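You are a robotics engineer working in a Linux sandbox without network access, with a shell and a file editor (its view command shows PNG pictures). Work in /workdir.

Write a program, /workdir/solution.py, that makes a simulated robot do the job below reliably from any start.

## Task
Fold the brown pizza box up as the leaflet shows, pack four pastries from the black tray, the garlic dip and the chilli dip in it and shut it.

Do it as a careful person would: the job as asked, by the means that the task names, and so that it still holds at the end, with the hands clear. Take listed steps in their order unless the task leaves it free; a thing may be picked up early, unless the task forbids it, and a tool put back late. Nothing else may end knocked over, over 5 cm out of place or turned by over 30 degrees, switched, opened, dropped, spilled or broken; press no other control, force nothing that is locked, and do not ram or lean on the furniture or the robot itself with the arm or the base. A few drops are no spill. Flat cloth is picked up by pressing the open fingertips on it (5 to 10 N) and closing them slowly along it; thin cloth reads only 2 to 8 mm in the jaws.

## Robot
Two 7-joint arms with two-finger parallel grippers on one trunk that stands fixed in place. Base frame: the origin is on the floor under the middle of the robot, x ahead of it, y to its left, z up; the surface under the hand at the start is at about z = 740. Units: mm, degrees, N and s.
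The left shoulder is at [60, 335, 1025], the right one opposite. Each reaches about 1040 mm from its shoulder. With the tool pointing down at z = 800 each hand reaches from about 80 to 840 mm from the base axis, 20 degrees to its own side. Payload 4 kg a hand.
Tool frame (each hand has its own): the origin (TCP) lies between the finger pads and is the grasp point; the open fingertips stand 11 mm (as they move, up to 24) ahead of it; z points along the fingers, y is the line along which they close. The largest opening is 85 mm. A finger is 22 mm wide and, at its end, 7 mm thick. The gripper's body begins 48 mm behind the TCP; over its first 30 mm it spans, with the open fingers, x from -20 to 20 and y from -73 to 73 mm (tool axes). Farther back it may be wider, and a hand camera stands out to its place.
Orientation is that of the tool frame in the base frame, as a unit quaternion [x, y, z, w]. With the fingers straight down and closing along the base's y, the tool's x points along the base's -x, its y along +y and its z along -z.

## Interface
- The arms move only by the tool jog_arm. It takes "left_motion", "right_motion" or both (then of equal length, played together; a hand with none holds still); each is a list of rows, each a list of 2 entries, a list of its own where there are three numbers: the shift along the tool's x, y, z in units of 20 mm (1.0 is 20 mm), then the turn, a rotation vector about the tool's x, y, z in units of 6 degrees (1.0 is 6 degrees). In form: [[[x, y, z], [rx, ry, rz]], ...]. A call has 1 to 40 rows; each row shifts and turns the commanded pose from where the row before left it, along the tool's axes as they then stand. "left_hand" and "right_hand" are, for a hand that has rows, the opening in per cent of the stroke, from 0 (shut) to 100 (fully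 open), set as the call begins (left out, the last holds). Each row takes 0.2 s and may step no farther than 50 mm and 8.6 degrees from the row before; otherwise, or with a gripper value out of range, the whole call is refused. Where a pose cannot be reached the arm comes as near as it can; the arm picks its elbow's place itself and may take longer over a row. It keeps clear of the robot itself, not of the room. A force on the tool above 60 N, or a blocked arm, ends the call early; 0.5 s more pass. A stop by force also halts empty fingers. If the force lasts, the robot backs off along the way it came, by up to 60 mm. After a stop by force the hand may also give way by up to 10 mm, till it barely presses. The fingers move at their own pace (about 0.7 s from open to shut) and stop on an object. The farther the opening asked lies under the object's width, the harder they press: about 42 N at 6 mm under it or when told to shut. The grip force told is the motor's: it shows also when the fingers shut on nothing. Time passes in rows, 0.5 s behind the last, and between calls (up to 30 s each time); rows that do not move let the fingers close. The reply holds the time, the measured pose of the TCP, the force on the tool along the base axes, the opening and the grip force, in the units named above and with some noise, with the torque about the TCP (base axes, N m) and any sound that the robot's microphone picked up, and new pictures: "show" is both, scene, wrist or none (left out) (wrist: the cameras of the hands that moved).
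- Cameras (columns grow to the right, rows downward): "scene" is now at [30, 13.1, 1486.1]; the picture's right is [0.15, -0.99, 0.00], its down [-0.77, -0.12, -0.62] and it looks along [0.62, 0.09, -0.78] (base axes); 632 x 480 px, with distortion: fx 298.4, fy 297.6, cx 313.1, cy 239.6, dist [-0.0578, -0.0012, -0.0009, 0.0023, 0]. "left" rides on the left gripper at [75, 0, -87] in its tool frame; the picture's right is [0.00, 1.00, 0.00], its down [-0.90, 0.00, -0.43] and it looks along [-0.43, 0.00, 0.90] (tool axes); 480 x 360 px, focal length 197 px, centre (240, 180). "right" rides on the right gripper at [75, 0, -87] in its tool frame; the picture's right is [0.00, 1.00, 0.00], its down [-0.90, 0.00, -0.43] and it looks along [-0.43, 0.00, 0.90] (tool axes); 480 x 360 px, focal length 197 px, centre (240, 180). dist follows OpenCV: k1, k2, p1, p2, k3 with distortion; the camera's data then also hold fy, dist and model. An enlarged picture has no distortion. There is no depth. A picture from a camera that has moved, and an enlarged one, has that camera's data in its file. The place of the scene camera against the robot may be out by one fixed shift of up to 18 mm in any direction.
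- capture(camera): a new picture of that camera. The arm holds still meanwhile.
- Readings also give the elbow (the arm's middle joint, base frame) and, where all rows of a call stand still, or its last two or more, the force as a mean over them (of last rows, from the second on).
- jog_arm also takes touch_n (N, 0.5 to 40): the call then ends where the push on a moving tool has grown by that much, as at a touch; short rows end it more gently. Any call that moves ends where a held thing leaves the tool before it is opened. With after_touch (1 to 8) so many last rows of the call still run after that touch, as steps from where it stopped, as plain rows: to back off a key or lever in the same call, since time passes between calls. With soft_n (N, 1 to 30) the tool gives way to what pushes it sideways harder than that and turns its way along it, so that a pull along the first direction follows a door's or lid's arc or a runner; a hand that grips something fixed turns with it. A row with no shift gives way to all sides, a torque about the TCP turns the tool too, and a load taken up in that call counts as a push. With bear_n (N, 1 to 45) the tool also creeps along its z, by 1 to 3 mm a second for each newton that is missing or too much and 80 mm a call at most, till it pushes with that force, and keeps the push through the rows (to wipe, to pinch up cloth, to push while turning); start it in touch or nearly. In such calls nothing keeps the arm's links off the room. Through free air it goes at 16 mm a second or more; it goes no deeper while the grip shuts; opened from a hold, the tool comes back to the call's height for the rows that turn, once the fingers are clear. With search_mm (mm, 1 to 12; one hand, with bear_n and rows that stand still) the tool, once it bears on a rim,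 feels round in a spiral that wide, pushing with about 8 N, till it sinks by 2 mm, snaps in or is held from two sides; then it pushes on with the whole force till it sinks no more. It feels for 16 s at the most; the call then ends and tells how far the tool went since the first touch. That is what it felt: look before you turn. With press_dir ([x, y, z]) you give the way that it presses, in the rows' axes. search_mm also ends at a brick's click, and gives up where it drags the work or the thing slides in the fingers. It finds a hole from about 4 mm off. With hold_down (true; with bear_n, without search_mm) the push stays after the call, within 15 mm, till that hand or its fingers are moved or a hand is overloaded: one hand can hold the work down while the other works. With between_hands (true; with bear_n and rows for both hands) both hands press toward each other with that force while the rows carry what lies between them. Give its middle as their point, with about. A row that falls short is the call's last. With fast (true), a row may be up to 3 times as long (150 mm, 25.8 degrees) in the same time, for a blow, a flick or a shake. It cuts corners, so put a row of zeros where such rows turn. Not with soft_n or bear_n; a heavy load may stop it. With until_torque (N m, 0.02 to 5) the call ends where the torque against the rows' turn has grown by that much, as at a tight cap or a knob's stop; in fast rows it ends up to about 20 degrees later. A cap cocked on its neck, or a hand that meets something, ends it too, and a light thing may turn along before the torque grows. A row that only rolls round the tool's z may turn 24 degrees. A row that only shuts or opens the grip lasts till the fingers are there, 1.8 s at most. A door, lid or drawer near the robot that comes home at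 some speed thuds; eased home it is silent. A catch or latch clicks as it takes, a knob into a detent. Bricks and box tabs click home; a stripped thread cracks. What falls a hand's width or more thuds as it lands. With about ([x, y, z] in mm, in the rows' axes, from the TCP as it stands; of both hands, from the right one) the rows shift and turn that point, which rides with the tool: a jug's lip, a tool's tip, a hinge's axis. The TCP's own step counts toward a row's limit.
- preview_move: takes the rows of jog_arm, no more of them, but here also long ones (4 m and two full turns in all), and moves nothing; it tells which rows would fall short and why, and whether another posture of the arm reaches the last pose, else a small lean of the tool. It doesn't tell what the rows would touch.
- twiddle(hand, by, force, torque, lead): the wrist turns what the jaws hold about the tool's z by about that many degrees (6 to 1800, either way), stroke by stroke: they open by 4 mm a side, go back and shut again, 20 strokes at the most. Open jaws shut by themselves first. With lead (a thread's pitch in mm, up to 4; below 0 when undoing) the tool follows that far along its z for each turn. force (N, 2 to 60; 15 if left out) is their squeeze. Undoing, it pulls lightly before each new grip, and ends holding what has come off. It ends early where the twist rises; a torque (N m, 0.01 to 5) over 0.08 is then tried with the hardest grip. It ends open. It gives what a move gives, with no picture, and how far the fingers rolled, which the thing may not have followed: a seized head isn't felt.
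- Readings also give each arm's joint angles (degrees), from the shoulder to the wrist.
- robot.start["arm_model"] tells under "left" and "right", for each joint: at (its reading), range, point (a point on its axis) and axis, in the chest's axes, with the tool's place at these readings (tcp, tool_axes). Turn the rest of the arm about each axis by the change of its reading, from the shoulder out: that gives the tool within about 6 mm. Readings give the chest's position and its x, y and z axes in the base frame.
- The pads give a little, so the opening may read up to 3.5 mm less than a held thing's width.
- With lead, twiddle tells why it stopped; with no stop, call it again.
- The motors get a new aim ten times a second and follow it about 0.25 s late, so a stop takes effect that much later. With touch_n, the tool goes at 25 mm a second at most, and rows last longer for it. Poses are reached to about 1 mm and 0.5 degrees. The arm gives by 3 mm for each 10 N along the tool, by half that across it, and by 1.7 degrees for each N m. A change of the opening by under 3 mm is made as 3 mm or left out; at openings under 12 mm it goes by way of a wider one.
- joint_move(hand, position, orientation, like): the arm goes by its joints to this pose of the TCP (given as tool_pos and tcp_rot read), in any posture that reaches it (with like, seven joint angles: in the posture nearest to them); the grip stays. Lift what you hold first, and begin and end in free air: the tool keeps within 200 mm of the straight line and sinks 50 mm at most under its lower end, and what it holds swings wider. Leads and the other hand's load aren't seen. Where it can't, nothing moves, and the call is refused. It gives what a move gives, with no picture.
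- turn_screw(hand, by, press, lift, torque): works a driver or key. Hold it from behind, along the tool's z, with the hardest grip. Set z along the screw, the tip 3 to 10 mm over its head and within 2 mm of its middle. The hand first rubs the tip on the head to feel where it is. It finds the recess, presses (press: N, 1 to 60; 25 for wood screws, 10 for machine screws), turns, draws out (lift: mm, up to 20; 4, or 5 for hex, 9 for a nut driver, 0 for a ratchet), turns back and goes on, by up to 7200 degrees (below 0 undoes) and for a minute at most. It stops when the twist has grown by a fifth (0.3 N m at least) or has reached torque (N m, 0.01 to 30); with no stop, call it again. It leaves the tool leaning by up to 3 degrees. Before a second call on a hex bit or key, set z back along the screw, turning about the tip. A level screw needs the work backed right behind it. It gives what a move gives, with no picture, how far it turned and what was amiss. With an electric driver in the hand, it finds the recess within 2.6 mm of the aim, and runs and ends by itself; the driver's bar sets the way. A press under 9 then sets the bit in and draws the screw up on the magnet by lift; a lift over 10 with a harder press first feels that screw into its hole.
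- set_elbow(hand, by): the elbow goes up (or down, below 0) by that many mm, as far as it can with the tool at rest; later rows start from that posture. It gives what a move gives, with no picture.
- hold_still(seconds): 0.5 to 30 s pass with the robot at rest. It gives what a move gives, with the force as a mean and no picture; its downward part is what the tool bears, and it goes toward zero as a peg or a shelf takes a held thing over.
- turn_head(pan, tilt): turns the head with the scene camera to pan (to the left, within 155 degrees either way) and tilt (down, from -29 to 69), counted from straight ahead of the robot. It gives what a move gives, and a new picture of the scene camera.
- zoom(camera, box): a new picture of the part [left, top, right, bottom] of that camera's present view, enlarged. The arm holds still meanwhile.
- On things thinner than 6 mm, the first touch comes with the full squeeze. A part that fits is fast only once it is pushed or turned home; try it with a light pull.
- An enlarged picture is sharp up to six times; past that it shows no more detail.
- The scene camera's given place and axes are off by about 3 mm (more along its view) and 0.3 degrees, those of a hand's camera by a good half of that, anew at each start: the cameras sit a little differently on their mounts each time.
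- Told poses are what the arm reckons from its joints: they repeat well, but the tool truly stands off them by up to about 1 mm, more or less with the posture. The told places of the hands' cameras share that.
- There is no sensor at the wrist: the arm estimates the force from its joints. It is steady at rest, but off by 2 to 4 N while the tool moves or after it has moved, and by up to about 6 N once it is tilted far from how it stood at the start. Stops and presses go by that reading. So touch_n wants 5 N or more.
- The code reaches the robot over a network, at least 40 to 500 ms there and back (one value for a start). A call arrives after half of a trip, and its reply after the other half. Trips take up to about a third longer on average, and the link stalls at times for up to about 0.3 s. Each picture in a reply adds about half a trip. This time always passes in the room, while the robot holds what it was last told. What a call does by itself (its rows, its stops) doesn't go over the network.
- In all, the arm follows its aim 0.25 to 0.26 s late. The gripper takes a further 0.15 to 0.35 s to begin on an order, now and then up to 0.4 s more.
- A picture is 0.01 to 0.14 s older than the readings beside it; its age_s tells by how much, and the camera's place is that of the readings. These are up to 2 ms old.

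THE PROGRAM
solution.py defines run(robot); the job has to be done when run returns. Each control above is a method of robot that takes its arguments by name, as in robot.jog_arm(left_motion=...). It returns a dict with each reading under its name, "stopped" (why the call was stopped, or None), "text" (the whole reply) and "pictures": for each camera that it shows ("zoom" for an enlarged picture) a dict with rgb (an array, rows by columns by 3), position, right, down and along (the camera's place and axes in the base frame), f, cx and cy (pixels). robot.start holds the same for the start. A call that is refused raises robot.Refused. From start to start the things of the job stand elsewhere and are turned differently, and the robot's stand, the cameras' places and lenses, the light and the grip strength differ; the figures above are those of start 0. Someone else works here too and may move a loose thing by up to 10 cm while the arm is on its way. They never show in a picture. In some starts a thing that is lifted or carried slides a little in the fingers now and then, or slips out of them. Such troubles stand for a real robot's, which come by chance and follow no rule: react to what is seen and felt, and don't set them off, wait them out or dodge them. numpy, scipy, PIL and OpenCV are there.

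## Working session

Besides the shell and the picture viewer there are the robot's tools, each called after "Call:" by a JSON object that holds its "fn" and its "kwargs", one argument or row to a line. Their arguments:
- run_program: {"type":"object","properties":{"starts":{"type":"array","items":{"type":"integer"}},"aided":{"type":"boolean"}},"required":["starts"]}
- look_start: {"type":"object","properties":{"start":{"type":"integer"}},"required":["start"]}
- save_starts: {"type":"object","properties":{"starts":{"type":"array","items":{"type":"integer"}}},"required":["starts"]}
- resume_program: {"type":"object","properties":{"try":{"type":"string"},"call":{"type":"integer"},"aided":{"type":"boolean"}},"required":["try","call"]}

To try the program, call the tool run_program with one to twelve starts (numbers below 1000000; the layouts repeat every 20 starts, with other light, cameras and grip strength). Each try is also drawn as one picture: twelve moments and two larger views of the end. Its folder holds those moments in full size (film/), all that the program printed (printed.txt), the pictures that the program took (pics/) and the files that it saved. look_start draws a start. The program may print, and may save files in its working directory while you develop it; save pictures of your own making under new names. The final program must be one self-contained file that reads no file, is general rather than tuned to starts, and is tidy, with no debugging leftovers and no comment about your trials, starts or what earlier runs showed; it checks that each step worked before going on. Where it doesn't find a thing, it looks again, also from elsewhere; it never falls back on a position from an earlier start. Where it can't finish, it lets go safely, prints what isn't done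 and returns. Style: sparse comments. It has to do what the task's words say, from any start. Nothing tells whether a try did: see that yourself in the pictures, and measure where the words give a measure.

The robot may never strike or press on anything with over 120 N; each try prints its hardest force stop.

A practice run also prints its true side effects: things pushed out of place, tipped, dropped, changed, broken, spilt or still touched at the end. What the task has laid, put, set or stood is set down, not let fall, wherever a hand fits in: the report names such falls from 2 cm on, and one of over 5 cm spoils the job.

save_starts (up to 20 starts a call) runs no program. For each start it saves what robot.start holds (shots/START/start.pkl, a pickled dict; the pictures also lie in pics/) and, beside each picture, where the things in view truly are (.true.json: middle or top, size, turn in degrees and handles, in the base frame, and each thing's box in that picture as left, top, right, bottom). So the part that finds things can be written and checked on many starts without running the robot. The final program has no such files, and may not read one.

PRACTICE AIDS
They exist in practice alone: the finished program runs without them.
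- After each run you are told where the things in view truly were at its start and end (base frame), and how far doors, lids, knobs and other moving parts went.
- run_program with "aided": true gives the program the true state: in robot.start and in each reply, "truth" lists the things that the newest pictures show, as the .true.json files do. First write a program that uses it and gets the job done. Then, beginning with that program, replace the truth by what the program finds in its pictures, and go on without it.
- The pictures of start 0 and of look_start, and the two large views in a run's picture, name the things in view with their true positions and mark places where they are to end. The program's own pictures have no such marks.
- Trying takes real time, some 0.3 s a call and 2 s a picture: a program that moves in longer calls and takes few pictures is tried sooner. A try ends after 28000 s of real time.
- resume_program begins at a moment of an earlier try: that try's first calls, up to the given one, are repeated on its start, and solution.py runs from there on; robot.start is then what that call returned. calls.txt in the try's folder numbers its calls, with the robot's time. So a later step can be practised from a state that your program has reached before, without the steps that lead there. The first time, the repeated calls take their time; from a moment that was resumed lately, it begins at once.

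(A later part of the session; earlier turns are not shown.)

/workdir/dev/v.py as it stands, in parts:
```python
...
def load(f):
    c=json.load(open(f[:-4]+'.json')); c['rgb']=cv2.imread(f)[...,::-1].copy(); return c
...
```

```bash
cd /workdir; cat src/c_robot.py; cat src/b_vision.py
```

```text
def wrist_reach(hand, tool):
    return norm(tool[:3] - 309.5 * orient(*tool[3:])[:, 2] - V(60, 335 * SIDE[hand], 1025))


def easiest(hand, options, poses):
    """The first option for which all poses(option) are within the arm's reach, else the one that comes nearest."""
    return min(options, key=lambda option: max(max(268 - reach, reach - 705, 0)
                                               for reach in (wrist_reach(hand, tool) for tool in poses(option))))


class Chain:
    """An arm's kinematics."""

    def __init__(self, model, chest):
        self.axes, self.points = unit(V(*model['axis'])), V(*model['point']) + chest
        self.at, self.range = V(*model['at']), V(*model['range'])
        self.tcp, self.tool = V(*model['tcp']) + chest, V(*model['tool_axes']).T

    def forward(self, joints):
        R, t, points, axes = np.eye(3), np.zeros(3), [], []
        for axis, point, angle in zip(self.axes, self.points, joints - self.at):
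            points.append(R @ point + t)
            axes.append(R @ axis)
            turn = rot(axis, angle)
            R, t = R @ turn, t + R @ (point - turn @ point)
        tcp = R @ self.tcp + t
        return tcp, R @ self.tool, np.vstack([np.cross(axes, tcp - points).T, np.transpose(axes)])

    def solve(self, tool, joints):
        weights = V(1, 1, 1, 300, 300, 300)
        for _ in range(80):
            tcp, R, J = self.forward(joints)
            J = J * weights[:, None]
            error = np.r_[tool[:3] - tcp, Rotation.from_matrix(orient(*tool[3:]) @ R.T).as_rotvec()] * weights
            change = np.degrees(J.T @ np.linalg.solve(J @ J.T + 25 * np.eye(6), error))
            joints = np.clip(joints + change * 15 / max(15, abs(change).max()), *self.range.T)
            if abs(change).max() < .1:
                break
        return joints


class Arms:
    """Moves the hands through poses in the base frame."""

    def __init__(self, robot):
        self.robot, self.read, self.clicks = robot, dict(robot.start), 0
        self.chains = {hand: Chain(robot.start['arm_model'][hand], V(*self.read['chest position'])) for hand in HANDS}
        self.aim = {hand: V(0, 0, 0, -35 * SIDE[hand], 0, 0) for hand in HANDS}
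        self.taken_at = {}
        for hand in HANDS:
            self.sync(hand)

    def call(self, control, **arguments):
        reply = getattr(self.robot, control)(**arguments)
        self.read.update(reply)
        self.clicks += sum(line.count('click') for line in reply['text'].split('\n') if 'heard' in line)
        return reply

    def measured(self, hand):
        R = Rotation.from_quat(self.read[hand + '_tcp_rot']).as_matrix()
        return posed(self.read[hand + '_tool_pos'], R, self.aim[hand][3])

    def sync(self, hand):
        self.aim[hand] = self.measured(hand)

    def width(self, hand):
        return self.read[hand + '_grip_width']

    def force(self, hand):
        return norm(V(*self.read[hand + '_force']))

    def lag(self, hand):
        return norm(self.measured(hand)[:3] - self.aim[hand][:3])

    def squeeze(self, hand):
        return self.read[hand + '_finger_force']

    def pressing(self, hand, tool, force):
        """The aim that makes the springy arm push with this force when the tool is held at this pose."""
        chain = self.chains[hand]
        _, R, J = chain.forward(chain.solve(tool, V(*self.read[hand + '_joint angles'])))
        give = J[:3] @ np.diag(V(.82, 1.13, 1.25, .6, 2.1, 2.6, 0) * 1e-6) @ J[:3].T + R @ np.diag([.1, .1, .29]) @ R.T
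        return shift(tool, give @ force)

    def swing(self, hand, tool):
        """Goes to the pose by the joints, with the elbow up."""
        side = SIDE[hand]
        bearing = heading(tool[:2] - V(60, 335 * side))
        like = self.chains[hand].solve(tool, V(-bearing * side, 30, 0, 85, 0, 65, (bearing - tool[3]) * side))
        self.call('joint_move', hand=hand, position=tool[:3].tolist(), like=like.tolist(),
                  orientation=Rotation.from_matrix(orient(*tool[3:])).as_quat().tolist())
        self.aim[hand] = tool

    def row(self, hand, tool):
        R, step = orient(*self.aim[hand][3:]), tool[:3] - self.aim[hand][:3]
        self.aim[hand] = tool
        return [(R.T @ step / 20).tolist(), (Rotation.from_matrix(R.T @ orient(*tool[3:])).as_rotvec(True) / 6).tolist()]

    def go(self, ways, step=46, turn=8.2, widths=None, **options):
        """Takes each hand through its poses, by at most so many mm and degrees a row."""
        hands, count = list(ways), max(map(len, ways.values()))
        marks = np.stack([[self.aim[hand], *way] + [way[-1]] * (count - len(way)) for hand, way in ways.items()], 1)
        path = []
        for a, b in zip(marks, marks[1:]):
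            change = b - a
            rows = max(norm(change[:, :3]).max() / step, (abs(change[:, 3]) + norm(change[:, 4:])).max() / turn)
            path += list(np.linspace(a, b, int(rows - 1e-6) + 2)[1:])
        options.update({hand + '_hand': width / .85 for hand, width in (widths or {}).items() if width is not None})
        while path:
            part, path = path[:40], path[40:]
            motions = {hand + '_motion': [self.row(hand, tools[i]) for tools in part] for i, hand in enumerate(hands)}
            reply = self.call('jog_arm', **motions, **options)
            short = 'out of reach' in reply['text'] or any(self.lag(hand) > 8 + 1.1 * self.force(hand) for hand in hands)
            for hand in hands:
                free = self.aim[hand][2] > TABLE + 90 and self.force(hand) < 4.5 and hand not in self.taken_at
                if reply['stopped'] or short or free and self.lag(hand) > 2.3:
                    self.sync(hand)
            if not reply['stopped'] and not short:
                continue
            if 'left the tool' not in (reply['stopped'] or '') or any(hand in self.taken_at for hand in hands):
                raise Trouble(reply['stopped'] or 'a pose was out of reach')
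            path = part + path
            now = V(*[self.aim[hand] for hand in hands])
            path = path[norm((path - now).reshape(len(path), -1)).argmin():]
            return self.go({hand: [tools[i] for tools in path] for i, hand in enumerate(hands)}, step, turn, **options)

    def move(self, hand, *way, width=None, **options):
        self.go({hand: way}, widths={hand: width}, **options)

    def rise(self, hand, height, **options):
        self.move(hand, shift(self.aim[hand], height * Z), **options)

    def grip(self, hand, width, rows=3):
        self.move(hand, *[self.aim[hand]] * rows, width=width)

    def release(self, hand, width):
        self.taken_at.pop(hand, None)
        self.grip(hand, width)

    def wait(self, seconds):
        self.call('hold_still', seconds=seconds)

    def let_go(self):
        """Sets down what is held and draws both hands up and out."""
        for hand in sorted(HANDS, key=lambda hand: (hand in self.taken_at, -norm(self.aim[hand][4:]))):
            if hand in self.taken_at:
                level = self.taken_at.pop(hand)
                with contextlib.suppress(Trouble, self.robot.Refused):
                    self.rise(hand, min(0, level - self.aim[hand][2]), touch_n=10)
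                with contextlib.suppress(Trouble, self.robot.Refused):
                    self.grip(hand, max(32, self.width(hand) + 8))
            with contextlib.suppress(Trouble, self.robot.Refused):
                if self.aim[hand][2] < TABLE + 150:
                    self.move(hand, drawn_back(self.aim[hand], 45), step=10)
                    self.rise(hand, max(0, TABLE + 160 - self.aim[hand][2]))
            self.sync(hand)


class View:
    """A picture without distortion, and maps of its sharp edges in twelve directions."""

    def __init__(self, picture, fix=None):
        self.rgb, self.f, self.middle = picture['rgb'], picture['f'], V(picture['cx'], picture['cy'])
        self.eye, self.axes = V(*picture['position']), V(picture['right'], picture['down'], picture['along'])
        self.maps = {}
        if fix is not None:
            self.correct(fix)

    def correct(self, fix):
        self.eye, self.axes = fix[0] @ self.eye + fix[1], self.axes @ fix[0].T

    def project(self, points):
        seen = (points - self.eye) @ self.axes.T
        return self.middle + self.f * seen[..., :2] / seen[..., 2:]

    def sample(self, picture, grid):
        uv = self.project(grid).astype(np.float32)
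        return cv2.remap(picture, uv[..., 0], uv[..., 1], cv2.INTER_LINEAR).astype(np.float32)

    def plan(self, xs, ys, z=TABLE):
        """The picture laid on a level plane (rows along x, columns along y), and where it is valid."""
        grid = np.stack(np.broadcast_arrays(xs[:, None], ys, z), -1)
        uv = self.project(grid)
        return self.sample(self.rgb, grid), ((uv >= 0) & (uv <= V(*self.rgb.shape[1::-1]) - 1)).all(-1)

    def grain(self):
        light = np.log(self.rgb[..., 0].astype(np.float32) + 25)
        return cv2.GaussianBlur(np.hypot(*np.gradient(light)), (0, 0), 1.2)

    def edges(self, slack):
        if 0 not in self.maps:
            light, maps = np.log(self.rgb.astype(np.float32) + 25), []
            v, u = np.mgrid[-7:8, -7:8]
            for angle in range(0, 180, 15):
                along, across = u * cos(angle) + v * sin(angle), v * cos(angle) - u * sin(angle)
                kernel = across * np.exp(-(across / .8) ** 2 / 2 - (along / 3) ** 2 / 2)
                slope = cv2.filter2D(light, -1, (kernel / (kernel * across).sum()).astype(np.float32))
                slope = np.sqrt(cv2.transform(slope * slope, np.ones((1, 3))))
                usual = cv2.GaussianBlur(slope, (0, 0), 3.5)
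                maps.append((slope - usual) / (usual + .008))
            self.maps[0] = np.pad(maps, ((0, 0), (1, 1), (1, 1)))
        if slack not in self.maps:
            wide = [cv2.dilate(m, np.ones((2 * slack + 1,) * 2)) for m in self.maps[0]]
            self.maps[slack] = np.array([m - cv2.GaussianBlur(m, (0, 0), 3 + 3 * slack) for m in wide])
        return self.maps[slack]

    def response(self, points, tangents, offsets=np.zeros((1, 3)), slack=0):
        """How strongly an edge shows at each point, for each offset of the points."""
        maps = self.edges(slack)
        run = self.project(points + tangents) - self.project(points)
        way = np.round(heading(run.T) / 15).astype(int) % 12
        uv = np.clip(self.project(points + offsets[:, None]) + 1, 0, V(*maps.shape[:0:-1]) - 1.001)
        if slack:
            u, v = np.moveaxis((uv + .5).astype(int), -1, 0)
            return maps[way, v, u]
        (u, v), (a, b) = np.moveaxis(uv.astype(int), -1, 0), np.moveaxis(uv % 1, -1, 0)
        return ((maps[way, v, u] * (1 - a) + maps[way, v, u + 1] * a) * (1 - b)
                + (maps[way, v + 1, u] * (1 - a) + maps[way, v + 1, u + 1] * a) * b)


def lines(angles, eye, names):
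    """Points and tangents, in the box's frame, of the edges of these panels that the eye can see."""
    placed, points, tangents = folded(angles), [], []
    for name in names:
        R, t = placed[name]
        parent, _, outline = PANELS[name]
        at, out, up = EDGES[name][0] @ R.T + t, EDGES[name][1] @ R.T, R[:, 2]
        sight = eye - R @ outline[0] - t
        skin = np.sign(sight @ up) * up * CARD / 2
        cut_shows = (unit(eye - at) * out).sum(1) > .15
        points += [at + skin, at[cut_shows] - skin]
        tangents += [np.cross(out, up), np.cross(out, up)[cut_shows]]
        if parent and abs(angles.get(name, 0)) > 35:
            at, below = dotted(*outline[:2]) @ R.T + t, placed[parent][0][:, 2]
            inside = min(sight @ up, sight @ below) > 0
            points.append(at + unit(up + below) * CARD / 2 * (1.4 if inside else -1))
            tangents.append(np.tile(unit(at[1] - at[0]), (len(at), 1)))
    points, tangents = np.vstack(points), np.vstack(tangents)
    rays, visible = unit(eye - points), np.ones(len(points), bool)
    for name, (R, t) in placed.items():
        outline, p, ray = PANELS[name][2], (points - t) @ R, rays @ R
        way = (CARD / 2 - p[:, 2]) / (ray[:, 2] + 1e-9)
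        inside = (((p + way[:, None] * ray)[:, None] - outline) * outward(outline)).sum(2).max(1) < 0
        visible &= ~(inside & (way > 0) & (abs(p[:, 2] - CARD / 2) > 1.2 * CARD / 2))
    return points[visible], tangents[visible]


def search(view, box, angles, names, reach, turns, step):
    """The frame, on a grid round this one, that fits the picture best."""
    points, tangents = lines(angles, box.local(view.eye), names)
    offsets = V(*itertools.product(span(reach, step), span(reach, step), [0]))
    slack = int(np.ceil(.5 * step * view.f / norm(view.eye - box.centre)))
    best = (-np.inf, box)
    for turn in turns:
        turned = box.moved(0, 0, turn)
        scores = view.response(turned.place(points), tangents @ turned.axes.T, offsets, slack).mean(1)
        if scores.max() > best[0]:
            best = scores.max(), turned.moved(*offsets[scores.argmax(), :2])
    return best[1]


def refine(view, box, angles, names, depth=False):
    """The nearest best frame and its score; with depth it may also leave the table along the line of sight."""
    points, tangents = lines(angles, box.local(view.eye), names)
    sight, lift = unit(view.eye - box.centre), np.zeros(3)
    for step in (1.5, 1.5, 1, 1, .5, .5, .25, .25):
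        offsets = V(*[V(x, y, 0) + 4 * z * sight
                      for x, y, z in itertools.product((0, -1, 1), (0, -1, 1), (0, -1, 1) if depth else [0])]) * step
        turned = [box.moved(0, 0, turn * step * .3) for turn in (0, -1, 1)]
        scores = V(*[view.response(f.place(points), tangents @ f.axes.T, offsets + lift).mean(1) for f in turned])
        i, j = np.unravel_index(scores.argmax(), scores.shape)
        box, lift = turned[i].moved(*offsets[j, :2]), lift + offsets[j, 2] * Z
    return box, scores.max(), lift[2]


def fit(view, box, angles, names, reach, turn, depth=False):
    """Looks for the box within this reach and turn of a frame."""
    if reach > 30:
        box, reach, turn = search(view, box, angles, names, reach, span(turn, 2.5), 5), 8, 3
    return refine(view, search(view, box, angles, names, reach, span(turn, .75), 2), angles, names, depth)


def family(name):
    return [name] + [n for child, panel in PANELS.items() if panel[0] == name for n in family(child)]


def match(view, box, angles, names):
    points, tangents = lines(angles, box.local(view.eye), names)
    return view.response(box.place(points), tangents @ box.axes.T).sum() / (len(points) + 8)


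def crest(view, box, angles, names):
    """How strongly the flutes show along those cut edges of these panels that face up."""
    placed, points = folded(angles), []
    for name in names:
        (R, t), (at, out) = placed[name], EDGES[name]
        points.append(at[out @ R[2] > .6] @ R.T + t)
    return np.sqrt(view.sample(view.grain, box.place(np.vstack(points))[None])).mean()


def gauge(view, box, angles, ranges, names, score=match):
    """The angles with the creases in `ranges` set to what fits the edges of these panels best."""
    trials = [{**angles, **dict(zip(ranges, values))} for values in itertools.product(*ranges.values())]
    return max(trials, key=lambda trial: score(view, box, trial, names))


def table_edge(view):
    """The x of the table's near edge."""
    xs = np.arange(165., 520)
    picture, valid = view.plan(xs, span(550, 5))
    light = np.log(picture[..., 0] + 10)
    rise = np.mean(np.clip(light[4:] - light[:-4], -.3, .3) * (valid[4:] & valid[:-4]), 1)
    first = rise.argmax()
    if rise[first] < .04:
        raise Trouble("the table's edge was not found")
    return xs[2 + first + np.flatnonzero(rise[first:first + 20] > .4 * rise[first])[-1] - 2]


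class Room:
    """How far each place on the table is from the things that stand on it."""
    STEP = 2.5

    def __init__(self, view, edge):
        xs, ys = np.arange(edge + 8, edge + 600, self.STEP), span(650, self.STEP)
        picture, valid = view.plan(xs, ys, TABLE + 6)
        warmth = cv2.blur(picture[..., 0] - picture[..., 2], (2, 2))
        plain = np.uint8(valid & (warmth < .35 * np.median(warmth[valid])))
        plain, taken = cv2.morphologyEx(plain, cv2.MORPH_OPEN, np.ones((3, 3))), np.zeros_like(plain)
        for outline in cv2.findContours(plain, cv2.RETR_EXTERNAL, cv2.CHAIN_APPROX_SIMPLE)[0]:
            if cv2.contourArea(outline) * self.STEP ** 2 > 4000:
                cv2.fillConvexPoly(taken, cv2.convexHull(outline), 1)
        taken = np.pad(taken, ((80, 0), (0, 0)))
        outside, inside = (cv2.distanceTransform(mask, cv2.DIST_L2, 5) for mask in (1 - taken, taken))
        self.corner, self.free = V(xs[0] - 80 * self.STEP, ys[0]), (outside - inside) * self.STEP

    def clearance(self, points):
        cells = np.clip((points[..., :2] - self.corner) / self.STEP + .5, 0, V(*self.free.shape) - 1).astype(int)
        return self.free[cells[..., 0], cells[..., 1]].min(-1)


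def peaks(score, least, apart):
    found, score = [], score.copy()
    while score.max() > least and len(found) < 14:
        i, j = np.unravel_index(score.argmax(), score.shape)
        found.append((i, j))
        cv2.circle(score, (int(j), int(i)), apart, -1, -1)
    return found


def striped(view, thing):
    """Whether three dark stripes, no redder than the crust between them, lie across this place."""
    slant, across = np.meshgrid(span(25.3, 2.1), span(9, 3), indexing='ij')
    grid = np.stack([slant - .45 * across, across, 0 * across], -1) @ rot(Z, thing[2]).T + V(*thing[:2], TABLE + 25)
    profile = view.sample(view.rgb, grid).mean(1) + 1
    red, yellowness = profile[:, 0], profile[:, 1] / profile[:, 0]
    dark = [k + red[k:k + 3].argmin() for k in (3, 11, 19)]
    contrast = np.log((np.minimum(red[:-1:8], red[8::8]) + 20) / (red[dark] + 20))
    tint = yellowness[dark] - np.maximum(yellowness[:-1:8], yellowness[8::8])
    return contrast.min() > .2 and tint.min() > -.09


def find_pastries(view, xs, ys):
    """(x, y, heading of the long axis) of each pastry, known by its three slanted stripes."""
    step = xs[1] - xs[0]
    picture, valid = view.plan(xs, ys, TABLE + 25)
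    light = np.log(picture[..., 0] + 20)
    golden = (picture[..., 0] - picture[..., 2]) / (picture.sum(2) + 30)
    x, y = np.meshgrid(span(32, step), span(32, step), indexing='ij')
    turns, scores = np.arange(0, 180, 7.5), []
    for turn in turns:
        along, across = x * cos(turn) + y * sin(turn), y * cos(turn) - x * sin(turn)
        slant = along + .45 * across
        top = np.float32((abs(slant) < 25) & (abs(along) < 27) & (abs(across) < 12.5))
        top /= top.sum()
        stripes = np.exp(-(wrap(slant, 16.8) / 2.2) ** 2 / 2)
        stripes = (top * stripes).sum() - stripes
        stripes = np.float32(top * stripes / np.sqrt((top * stripes ** 2).sum()))
        spread = cv2.filter2D(light ** 2, -1, top) - cv2.filter2D(light, -1, top) ** 2
        scores.append(cv2.filter2D(light, -1, stripes) / np.sqrt(abs(spread) + .006))
    scores, found = np.array(scores), []
    for i, j in peaks(scores.max(0) * valid * (cv2.GaussianBlur(golden, (0, 0), 6 / step) > .1), .5, int(30 / step)):
        k = scores[:, i, j].argmax()
        before, best, after = scores[[k - 1, k, (k + 1) % len(turns)], i, j]
        found.append(V(xs[i], ys[j], turns[k] + 3.75 * (after - before) / (2 * best - before - after + 1e-6)))
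    return [thing for thing in found if striped(view, thing)]


def find_dips(view, xs, ys, channel):
    """(x, y, 0) of each round lid of this pure colour; its print and glare are filled in."""
    step = xs[1] - xs[0]
    picture, valid = view.plan(xs, ys, TABLE + 28)
    ratio = picture[..., channel] / (np.delete(picture, channel, 2).max(2) + 12)
    coloured, lid = np.uint8(valid & (ratio > (1.8, 1.1)[channel])), np.zeros(valid.shape, np.float32)
    for outline in cv2.findContours(coloured, cv2.RETR_EXTERNAL, cv2.CHAIN_APPROX_SIMPLE)[0]:
        cv2.fillConvexPoly(lid, cv2.convexHull(outline), 1)
    radius = np.hypot(*np.meshgrid(span(30, step), span(30, step)))
    disc = np.float32(np.clip((22.5 - radius) / 2, -1, 1) * (radius < 29))
    score = cv2.filter2D(lid, -1, disc / disc[disc > 0].sum())
    return [V(xs[i], ys[j], 0) for i, j in peaks(score, .45, int(35 / step))]


def find(kind, view, xs, ys):
    return find_pastries(view, xs, ys) if kind == 'pastry' else find_dips(view, xs, ys, int(kind == 'garlic dip'))
```

```bash
cd /workdir; cat src/a_geom.py; cat dev/wrap.py; cat mk.sh; cat dev/q1.py; cat dev/q2.py
```

```text
"""Folds the pizza box, packs four pastries and two dips in it and shuts it."""
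import contextlib
import functools
import itertools

import cv2
import numpy as np
from scipy.spatial.transform import Rotation

X, Y, Z = np.eye(3)
TABLE = 740.
PLATE = 163.  # The front edge of the robot's own plate, which is level with the table.
CARD = 2.6
HANDS = ('left', 'right')
SIDE = {'left': 1, 'right': -1}


class Trouble(Exception):
    """A step did not work."""


def V(*values):
    return np.array(values, float)


def norm(v):
    return np.linalg.norm(v, axis=-1)


def unit(v):
    return v / (norm(v)[..., None] + 1e-12)


def sin(degrees):
    return np.sin(np.radians(degrees))


def cos(degrees):
    return np.cos(np.radians(degrees))


def heading(v):
    return np.degrees(np.arctan2(v[1], v[0]))


def wrap(degrees, period=360):
    return (degrees + period / 2) % period - period / 2


def rot(axis, degrees):
    return Rotation.from_rotvec(unit(axis) * np.radians(degrees)).as_matrix()


def span(half, step):
    return np.arange(-int(half / step), int(half / step) + 1) * step


# A tool pose is [x, y, z, azimuth of the hand's camera, lean of the wrist to +x, to +y].

def orient(azimuth, lean_x=0., lean_y=0.):
    return rot(V(-lean_y, lean_x, 0), np.hypot(lean_x, lean_y)) @ rot(Z, azimuth) @ np.diag([1., -1., -1.])


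def posed(position, R, near):
    """The pose of this position and rotation matrix whose azimuth is nearest to `near`."""
    lean = -unit(R[:2, 2]) * np.degrees(np.arccos(min(1, -R[2, 2])))
    azimuth = -heading(orient(0, *lean).T @ R[:, 0])
    return np.r_[position, near + wrap(azimuth - near), lean]


def tips(width):
    """How far the fingertips stand ahead of the TCP at this opening."""
    return np.sqrt(57.15 ** 2 - (width / 2 - 5) ** 2) - 32.6


def pose(point, azimuth, lean=(0, 0), at=(0, 0, tips(0))):
    """The pose that puts the tool's point `at` on `point`."""
    return np.r_[V(*point) - orient(azimuth, *lean) @ V(*at), azimuth, lean]


def shift(tool, offset):
    return tool + np.r_[offset, 0, 0, 0]


def drawn_back(tool, distance):
    return shift(tool, -distance * orient(*tool[3:])[:, 2])


class Frame:
    """The box's floor: x to the far side, y to the front wall, which is on the left if front is 1."""

    def __init__(self, x, y, yaw, front):
        self.centre, self.yaw, self.front = V(x, y, TABLE), yaw, front
        self.axes = rot(Z, yaw) @ np.diag([1., front, 1.])

    def vec(self, x, y, z=0):
        return self.axes @ V(x, y, z)

    def point(self, x, y, z=0):
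        return self.centre + self.vec(x, y, z)

    def place(self, points):
        return self.centre + points @ self.axes.T

    def local(self, points):
        return (points - self.centre) @ self.axes

    def pose(self, point, azimuth, lean=(0, 0), at=(0, 0, tips(0))):
        return pose(self.point(*point), self.yaw + self.front * azimuth, self.vec(*lean)[:2],
                    (at[0], self.front * at[1], at[2]))

    def moved(self, x, y, yaw=0):
        return Frame(self.centre[0] + x, self.centre[1] + y, self.yaw + yaw, self.front)

    def facing(self, front):
        return Frame(*self.centre[:2], self.yaw, front)


def blank():
    """Panel -> (parent, direction away from its crease, flat outline that begins with the crease)."""
    def across(half0, y0, half1, y1):
        return [(half0, y0), (-half0, y0), (-half1, y1), (half1, y1)]
    panels = {'floor': (None, (0, 1), across(101.5, -81.5, 101.5, 81.5)),
              'front': ('floor', (0, 1), across(103, 81.5, 103, 133)),
              'rim': ('front', (0, 1), across(99, 133, 99, 140)),
              'inner': ('rim', (0, 1), across(99, 140, 95.7, 188.4)),
              'back': ('floor', (0, -1), across(103, -81.5, 103, -132.5)),
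              'lid': ('back', (0, -1), across(96.5, -132.5, 96.5, -285.5)),
              'flap': ('lid', (0, -1), across(92, -285.5, 80.5, -328.5))}
    side = V((101.5, -78.3), (101.5, 78.3), (153, 78.3), (153, -78.3))
    ear = V((105.5, 78.3), (151.3, 78.3), (151.3, 117.6), (141, 138.2), (105.5, 138.2))
    wing = V((96.5, -279), (96.5, -139), (110, -143.2), (121.7, -153), (131.6, -168), (140.7, -185), (140.7, -262.4))
    for where, sx in (('far', 1), ('near', -1)):
        panels[f'{where} side'] = ('floor', (sx, 0), side * (sx, 1))
        panels[f'{where} wing'] = ('lid', (sx, 0), wing * (sx, 1))
        for end, sy in (('front', 1), ('back', -1)):
            panels[f'{where} {end} ear'] = (f'{where} side', (0, sy), ear * (sx, sy))
    return {name: (parent, V(*out, 0), np.c_[V(*outline), np.full(len(outline), CARD / 2)])
            for name, (parent, out, outline) in panels.items()}


PANELS = blank()


def folded(angles):
    """Panel -> (rotation, offset) that take it from the flat blank to these crease angles."""
    placed = {}
    for name, (parent, out, outline) in PANELS.items():
        R, t = placed[parent] if parent else (np.eye(3), np.zeros(3))
        turn = rot(np.cross(out, Z), angles.get(name, 0))
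        placed[name] = R @ turn, t + R @ (outline[0] - turn @ outline[0])
    return placed


def corners(angles, names):
    return np.vstack([PANELS[name][2] @ R.T + t for name, (R, t) in folded(angles).items() if name in names])


def dotted(a, b, step=10):
    count = max(1, round(norm(b - a) / step))
    return a + (b - a) * ((np.arange(count) + .5) / count)[:, None]


def outward(outline):
    """The outward normals of a flat convex outline's edges."""
    normals = unit(np.cross(np.roll(outline, -1, 0) - outline, Z))
    return normals * np.sign(((outline - outline.mean(0)) * normals).sum(1))[:, None]


def cut_edges(name):
    """Points on a panel's cut edges and the outward normals there."""
    outline = PANELS[name][2]
    creases = [(out, own[0]) for child, (parent, out, own) in PANELS.items() if parent and name in (child, parent)]
    edges = [(a, b, n) for a, b, n in zip(outline, np.roll(outline, -1, 0), outward(outline))
             if all(abs((a - at) @ out) + abs((b - at) @ out) > 1 for out, at in creases)]
    if name == 'floor':
        edges = [(V(37.5 * sx, y, CARD / 2), V(74.6 * sx, y, CARD / 2), n)
                 for sx in (1, -1) for y, n in ((73.6, Y), (77.6, -Y))]
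    rows = V(*[(p, n) for a, b, n in edges for p in dotted(a, b)]).reshape(-1, 2, 3)
    return rows[:, 0], rows[:, 1]


EDGES = {name: cut_edges(name) for name in PANELS}


import pickle, traceback, os
np.set_printoptions(precision=1, suppress=True, linewidth=200)
NM = dict(Rs='near side', Ls='far side', Rfe='near front ear', Lfe='far front ear', Rbe='near back ear', Lbe='far back ear', fw='front', wt='rim', iw='inner', bw='back', lid='lid', flap='flap', Rw='near wing', Lw='far wing')
TN = dict(Rs='right side', Ls='left side', Rfe='right front ear', Lfe='left front ear', Rbe='right back ear', Lbe='left back ear', fw='front wall', wt='wall top', iw='inner wall', bw='back wall', lid='lid', flap='lid flap', Rw='right lid wing', Lw='left lid wing')
N = [0]; LOGF = open('log.txt', 'w')
def log(*a): print(*a, file=LOGF, flush=True)
def where(): return '>'.join(f'{f.name}:{f.lineno}' for f in traceback.extract_stack() if f.name in Job.__dict__ and f.name not in ('attempt', 'steps'))
_call = Arms.call
def call(self, control, **kw):
    r = _call(self, control, **kw); N[0] += 1
    extra = ' | '.join(l for l in r['text'].split('\n') if l.strip() and not l.startswith(('t:', 'left_', 'right_', 'chest', 'head', 'left joints allow', 'right joints allow')))[:240]
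    hs = [h for h in HANDS if h + '_motion' in kw]
    log(f"#{N[0]} t={self.read['t']:.0f} {control} {where()}", *[f"{h[0]} p={self.aim[h]} lag={(self.measured(h) - self.aim[h])[:3]} F={V(*self.read[h + '_force'])} w={self.width(h)} g={self.squeeze(h)}" for h in hs], '>> ' + extra if extra and control != 'zoom' else '')
    return r
Arms.call = call
def truth(job):
    T = {t['name'].replace('brown pizza box', '').strip(): t for t in job.arms.read.get('truth') or []}
    if '' not in T: return ''
    b = T['']; flip = (lambda k: {'R': 'L', 'L': 'R'}.get(k[0], k[0]) + k[1:]) if job.box.front < 0 else (lambda k: k)
    return f"err={(job.box.centre - b['centre'])[:2]},{wrap(job.box.yaw - b['yaw'], 180):.1f} tilt={b['tilt']} " + ' '.join(f"{k}={T[TN[flip(k)]]['now']:.0f}" for k in NM if TN[flip(k)] in T and abs(T[TN[flip(k)]]['now']) > 2)
_locate = Job.locate
def locate(self, unsure=()):
    m = _locate(self, unsure)
    log(f"   LOC {self.box.centre[:2]},{self.box.yaw:.1f} moved={m:.0f} score={match(self.view, self.box, self.angles, ALL):.2f}", truth(self)); return m
Job.locate = locate
def attempt(self, step, tries=3):
    def logged():
        try: step()
        except (Trouble, self.arms.robot.Refused) as e:
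            tb = [f'{f.name}:{f.lineno}' for f in traceback.extract_tb(e.__traceback__)][1:]
            print(f'TROUBLE #{N[0]}', str(e)[:150], tb[:3]); log('TROUBLE', e, tb); raise
        finally:
            if self.box: log('   EST', ' '.join(f'{k}={self.angles[v]:.0f}' for k, v in NM.items() if v in self.angles), 'clicks', self.arms.clicks, 'edge', self.edge)
    return _attempt(self, logged, TRIES)
_attempt = Job.attempt; Job.attempt = attempt
KEEP = ('head', 'fix', 'box', 'edge', 'room', 'angles', 'overfold', 'packed')
def freeze(v): return (type(v).__name__, v.__dict__) if isinstance(v, (View, Frame, Room)) else (None, v)
def thaw(k, v):
    if not k: return v
    o = object.__new__(globals()[k]); o.__dict__.update(v); return o
def run(robot):
    first = 0
    if RESUME:
        robot.start['arm_model'] = pickle.load(open(RESUME, 'rb'))['model']
        if 'left_tool_pos' not in robot.start: robot.start.update(robot.hold_still(seconds=.5))
    job = Job(robot)
    if RESUME:
        S = pickle.load(open(RESUME, 'rb')); first = S['step']; N[0] = S['n']; job.arms.aim = S['aim']; job.arms.clicks = S['clicks']
        for k in KEEP: setattr(job, k, thaw(*S[k]))
    for i, (name, step) in enumerate(job.steps()):
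        if i < first: continue
        if i >= UNTIL: return
        pickle.dump(dict({k: freeze(getattr(job, k)) for k in KEEP}, step=i, n=N[0], aim=job.arms.aim, clicks=job.arms.clicks, model=robot.start['arm_model']), open(f'state{i}.pkl', 'wb'))
        log(f'=== {i} {name} from call {N[0]}')
        problem = job.attempt(step)
        if problem: print('FAILED', name, problem); return
    print('DONE', job.arms.read['t'])
#!/bin/bash
# mk.sh final | mk.sh dev TRIES UNTIL [state.pkl]
cd /workdir; cat src/a_geom.py src/b_vision.py src/c_robot.py src/d_job.py > solution.py
if [ "$1" != final ]; then cat dev/wrap.py >> solution.py; echo "TRIES, UNTIL, RESUME = ${2:-3}, ${3:-99}, '$4'" >> solution.py; fi
python3 -m py_compile solution.py

def things(job, kind):
    return [t for t in job.arms.read.get('truth') or [] if t['name'] == kind]
def run(robot):
    job = Job(robot); job.survey()
    job.angles = {'back': 37, 'flap': 55, 'far wing': 95, 'near wing': 95}
    def loc(unsure=()):
        job.view = job.scene(job.box.point(0, -70), 310)
        for h in job.arms.taken_at:
            m = job.arms.measured(h); R = orient(*m[3:])
            t = min((t for k in WIDTHS for t in things(job, k)), key=lambda t: norm(t['centre'] - m[:3]), default=None)
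            if t:
                d = R.T @ (t['centre'] - m[:3]); log('HELD', t['name'], d, 'yaw', wrap(t['yaw'] - m[3], 180), 'tilt', t['tilt'], 'g', job.arms.squeeze(h))
        return 0
    job.locate = loc
    for slot in SLOTS:
        try:
            job.pack(slot)
        except Trouble as e:
            log('TROUBLE', e); print('#', N[0], slot[0], str(e)[:60])
            job.arms.let_go(); job.park()
            for y in (300, 0, -300): job.scene(V(500, y, TABLE), 330)
            job.packed.append(slot)

def run(robot):
    job = Job(robot); job.survey(); arms = job.arms
    used, plan = [], [(54, 36.3, 32), (54, 35.5, 32), (54, 35, 31.5), (54, 34.4, 31), (62, 43.6, 39), (62, 42.8, 39)]
    outside = job.outside
    job.outside = lambda *a: [t for t in outside(*a) if all(norm(t[:2] - u[:2]) > 25 for u in used)]
    def probe(hand, tool, opening, width):
        seq = plan.pop(0); used.append(tool)
        arms.move(hand, shift(tool, 45 * Z), width=seq[0])
        arms.move(hand, shift(tool, 30 * Z), tool, step=10)
        along, across = orient(*tool[3:])[:, 0], orient(*tool[3:])[:, 1]
        out = []
        for k in range(12):
            arms.move(hand, shift(tool, across * (1.2, 0, -1.2, 0)[k % 4]), width=seq[0])
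            s = ''
            for w in seq[1:]:
                t0 = arms.read['t']
                arms.grip(hand, w, 1)
                s += f"{arms.width(hand):.1f}/{arms.squeeze(hand):.0f}@{arms.read['t'] - t0:.1f}>"
            out.append(s[:-1])
        log('SERIES', seq, *out)
        arms.grip(hand, seq[0], 1)
        arms.rise(hand, 80)
        raise Trouble('done')
    job.grip_lightly = probe
    for k in range(6):
        with contextlib.suppress(Trouble):
            job.pack(SLOTS[k])
```

```bash
cd /workdir; cat dev/q3.py; cat runs/044_start38/log.txt | tail -60 | cut -c1-220; python3 -c "
import numpy as np
from PIL import Image
g=np.load('runs/044_start38/grip0.npy'); print(g.shape)
g1=np.load('runs/044_start38/grip1.npy'); print(g1.shape)
"
```

```text
def run(robot):
    job = Job(robot); job.survey(); arms = job.arms
    def probe(hand, tool, opening, width):
        arms.move(hand, shift(tool, 45 * Z), width=opening)
        arms.move(hand, shift(tool, 30 * Z), tool, step=10)
        other, hits = HANDS[hand == 'left'], 0
        for k in range(10):
            arms.grip(hand, 54, 1)
            arms.grip(hand, 37.5, 1)
            arms.go({hand: [tool], other: [shift(arms.aim[other], (20 if k % 2 else -20) * Z)]}, widths={hand: 33})
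            first = f"{arms.width(hand):.1f}/{arms.squeeze(hand):.0f}"
            ims = [robot.zoom(camera=hand, box=[160, 170, 320, 290])['pictures']['zoom']['rgb'] for _ in range(18)]
            small = [cv2.GaussianBlur(im.astype(np.float32), (0, 0), 2) for im in ims]
            d = [float(np.percentile(abs(s - small[0]), 99)) for s in small]
            arms.wait(.5)
            log('SERIES', k, first, V(*d).round(), f"{arms.width(hand):.1f}/{arms.squeeze(hand):.0f}")
            np.save(f'grip{k}.npy', np.array(ims))
            hits += max(d) > 25
            if hits == 2: break
        arms.grip(hand, 54, 1)
        arms.rise(hand, 80)
        raise Trouble('done')
    job.grip_lightly = probe
    with contextlib.suppress(Trouble):
        job.pack(SLOTS[0])
#1 t=8 joint_move survey:684>park:670 
#2 t=14 joint_move survey:684>park:670 
#3 t=16 turn_head survey:685 
#4 t=16 zoom survey:687>scene:666 
#5 t=16 zoom survey:693>scene:666 
#6 t=16 zoom survey:694>scene:666 
#7 t=29 jog_arm survey:696 l p=[ 463.6  113.2 1050.  -180.     0.     0. ] lag=[-0.1 -0.2 -0.9] F=[ 0.5 -0.4 -0.8] w=85.2 g=0.1 r p=[ 463.6 -146.8 1050.     0.     0.     0. ] lag=[ 0.7  1.5 -1.1] F=[-0.3 -0.6  0.1] w=85
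#8 t=29 zoom survey:700 
#9 t=29 zoom survey:700 
#10 t=35 jog_arm survey:696 l p=[ 463.6  113.2 1050.     0.     0.     0. ] lag=[-0.1 -0.2 -0.9] F=[-0.4  1.   0.5] w=85.2 g=0.1 r p=[ 463.6 -146.8 1050.   180.     0.     0. ] lag=[ 0.7  0.9 -0.8] F=[ 0.2 -0.3 -1. ] w=8
#11 t=35 zoom survey:700 
#12 t=35 zoom survey:700 
#13 t=35 zoom pack:1296>seek:1187>scene:666 
#14 t=40 jog_arm pack:1300>travel:1281 r p=[ 454.4 -476.8  890.   180.     0.     0. ] lag=[-0.   0.4 -0.3] F=[ 1.8  0.7 -1.8] w=85.2 g=0.0 
#15 t=44 jog_arm pack:1301>take:1230>travel:1281 l p=[411.4 396.1 821.1 -72.    0.    0. ] lag=[-0.1  0.2 -1.1] F=[2.  0.3 0.1] w=54.5 g=0.0 
#16 t=46 jog_arm pack:1301>take:1248 l p=[417.  381.  821.1 -72.4   0.    0. ] lag=[ 0.   0.2 -0.8] F=[-0.5  0.9  1.4] w=54.5 g=0.0 
#17 t=47 jog_arm pack:1301>take:1248 l p=[417.  381.  776.1 -72.4  -0.   -0. ] lag=[-0.7  0.5 -1.5] F=[-0.3 -0.6  2. ] w=54.5 g=0.0 
#18 t=48 jog_arm pack:1301>take:1248 l p=[417.  381.  776.1 -72.4  -0.   -0. ] lag=[-0.7  0.6 -1.1] F=[-0.4 -0.6  2.1] w=54.5 g=0.0 
#19 t=49 jog_arm pack:1301>take:1248 l p=[417.  381.  776.1 -72.4  -0.   -0. ] lag=[-0.7  0.6 -1.1] F=[-0.4 -0.6  2. ] w=37.2 g=0.1 
#20 t=50 jog_arm pack:1301>take:1248 l p=[417.  381.  776.1 -72.4  -0.   -0. ] lag=[-0.5  0.3 -0.7] F=[-0.3 -0.9  2.2] w=34.1 g=1.8 r p=[ 454.4 -476.8  870.   180.     0.     0. ] lag=[-0.   1.2 -0.5] F=[ 1.1 -0.4 -0.8] 
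#21 t=53 hold_still pack:1301>take:1248 
SERIES 0 34.1/2 [ 0. 23. 12.  1.  7. 14. 10. 12. 16. 12. 35. 34. 34. 33. 34. 30. 32. 45.] 34.1/2
#22 t=54 jog_arm pack:1301>take:1248 l p=[417.  381.  776.1 -72.4  -0.   -0. ] lag=[-0.5  0.3 -1.2] F=[-0.9 -0.5 -0.2] w=54.0 g=0.0 
#23 t=55 jog_arm pack:1301>take:1248 l p=[417.  381.  776.1 -72.4  -0.   -0. ] lag=[-0.3 -0.1 -1.1] F=[-0.3  0.3 -0.2] w=37.9 g=0.1 
#24 t=56 jog_arm pack:1301>take:1248 l p=[417.  381.  776.1 -72.4  -0.   -0. ] lag=[-0.3 -0.1 -0.9] F=[-0.3  0.3  0.4] w=33.6 g=1.4 r p=[ 454.4 -476.8  890.   180.     0.     0. ] lag=[-0.3  0.7  0.2] F=[ 0.6  0.4 -1.8] 
#25 t=59 hold_still pack:1301>take:1248 
SERIES 1 33.6/1 [ 0.  8. 10. 28. 24.  1. 19.  8. 14. 12. 22. 32. 30. 31. 24. 25. 20. 12.] 33.6/2
#26 t=60 jog_arm pack:1301>take:1248 l p=[417.  381.  776.1 -72.4  -0.   -0. ] lag=[-0.3 -0.1 -0.9] F=[-0.4  0.3 -0.3] w=54.5 g=0.1 
#27 t=61 jog_arm pack:1301>take:1248 l p=[417.  381.  856.1 -72.4   0.    0. ] lag=[-0.3 -0.2 -0.3] F=[-0.5 -0.7  1.4] w=54.5 g=0.0 
(18, 360, 480, 3)
(18, 360, 480, 3)
```

```bash
cd /workdir; python3 -c "
import numpy as np
from PIL import Image
g=np.load('runs/044_start38/grip0.npy')
sel=[0,1,2,3,8,10,11,14,17]
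rows=[np.hstack([g[i] for i in sel[r*3:r*3+3]]) for r in range(3)]
Image.fromarray(np.vstack(rows)).save('/tmp/a.png')
"
```

```text
(no output)
```

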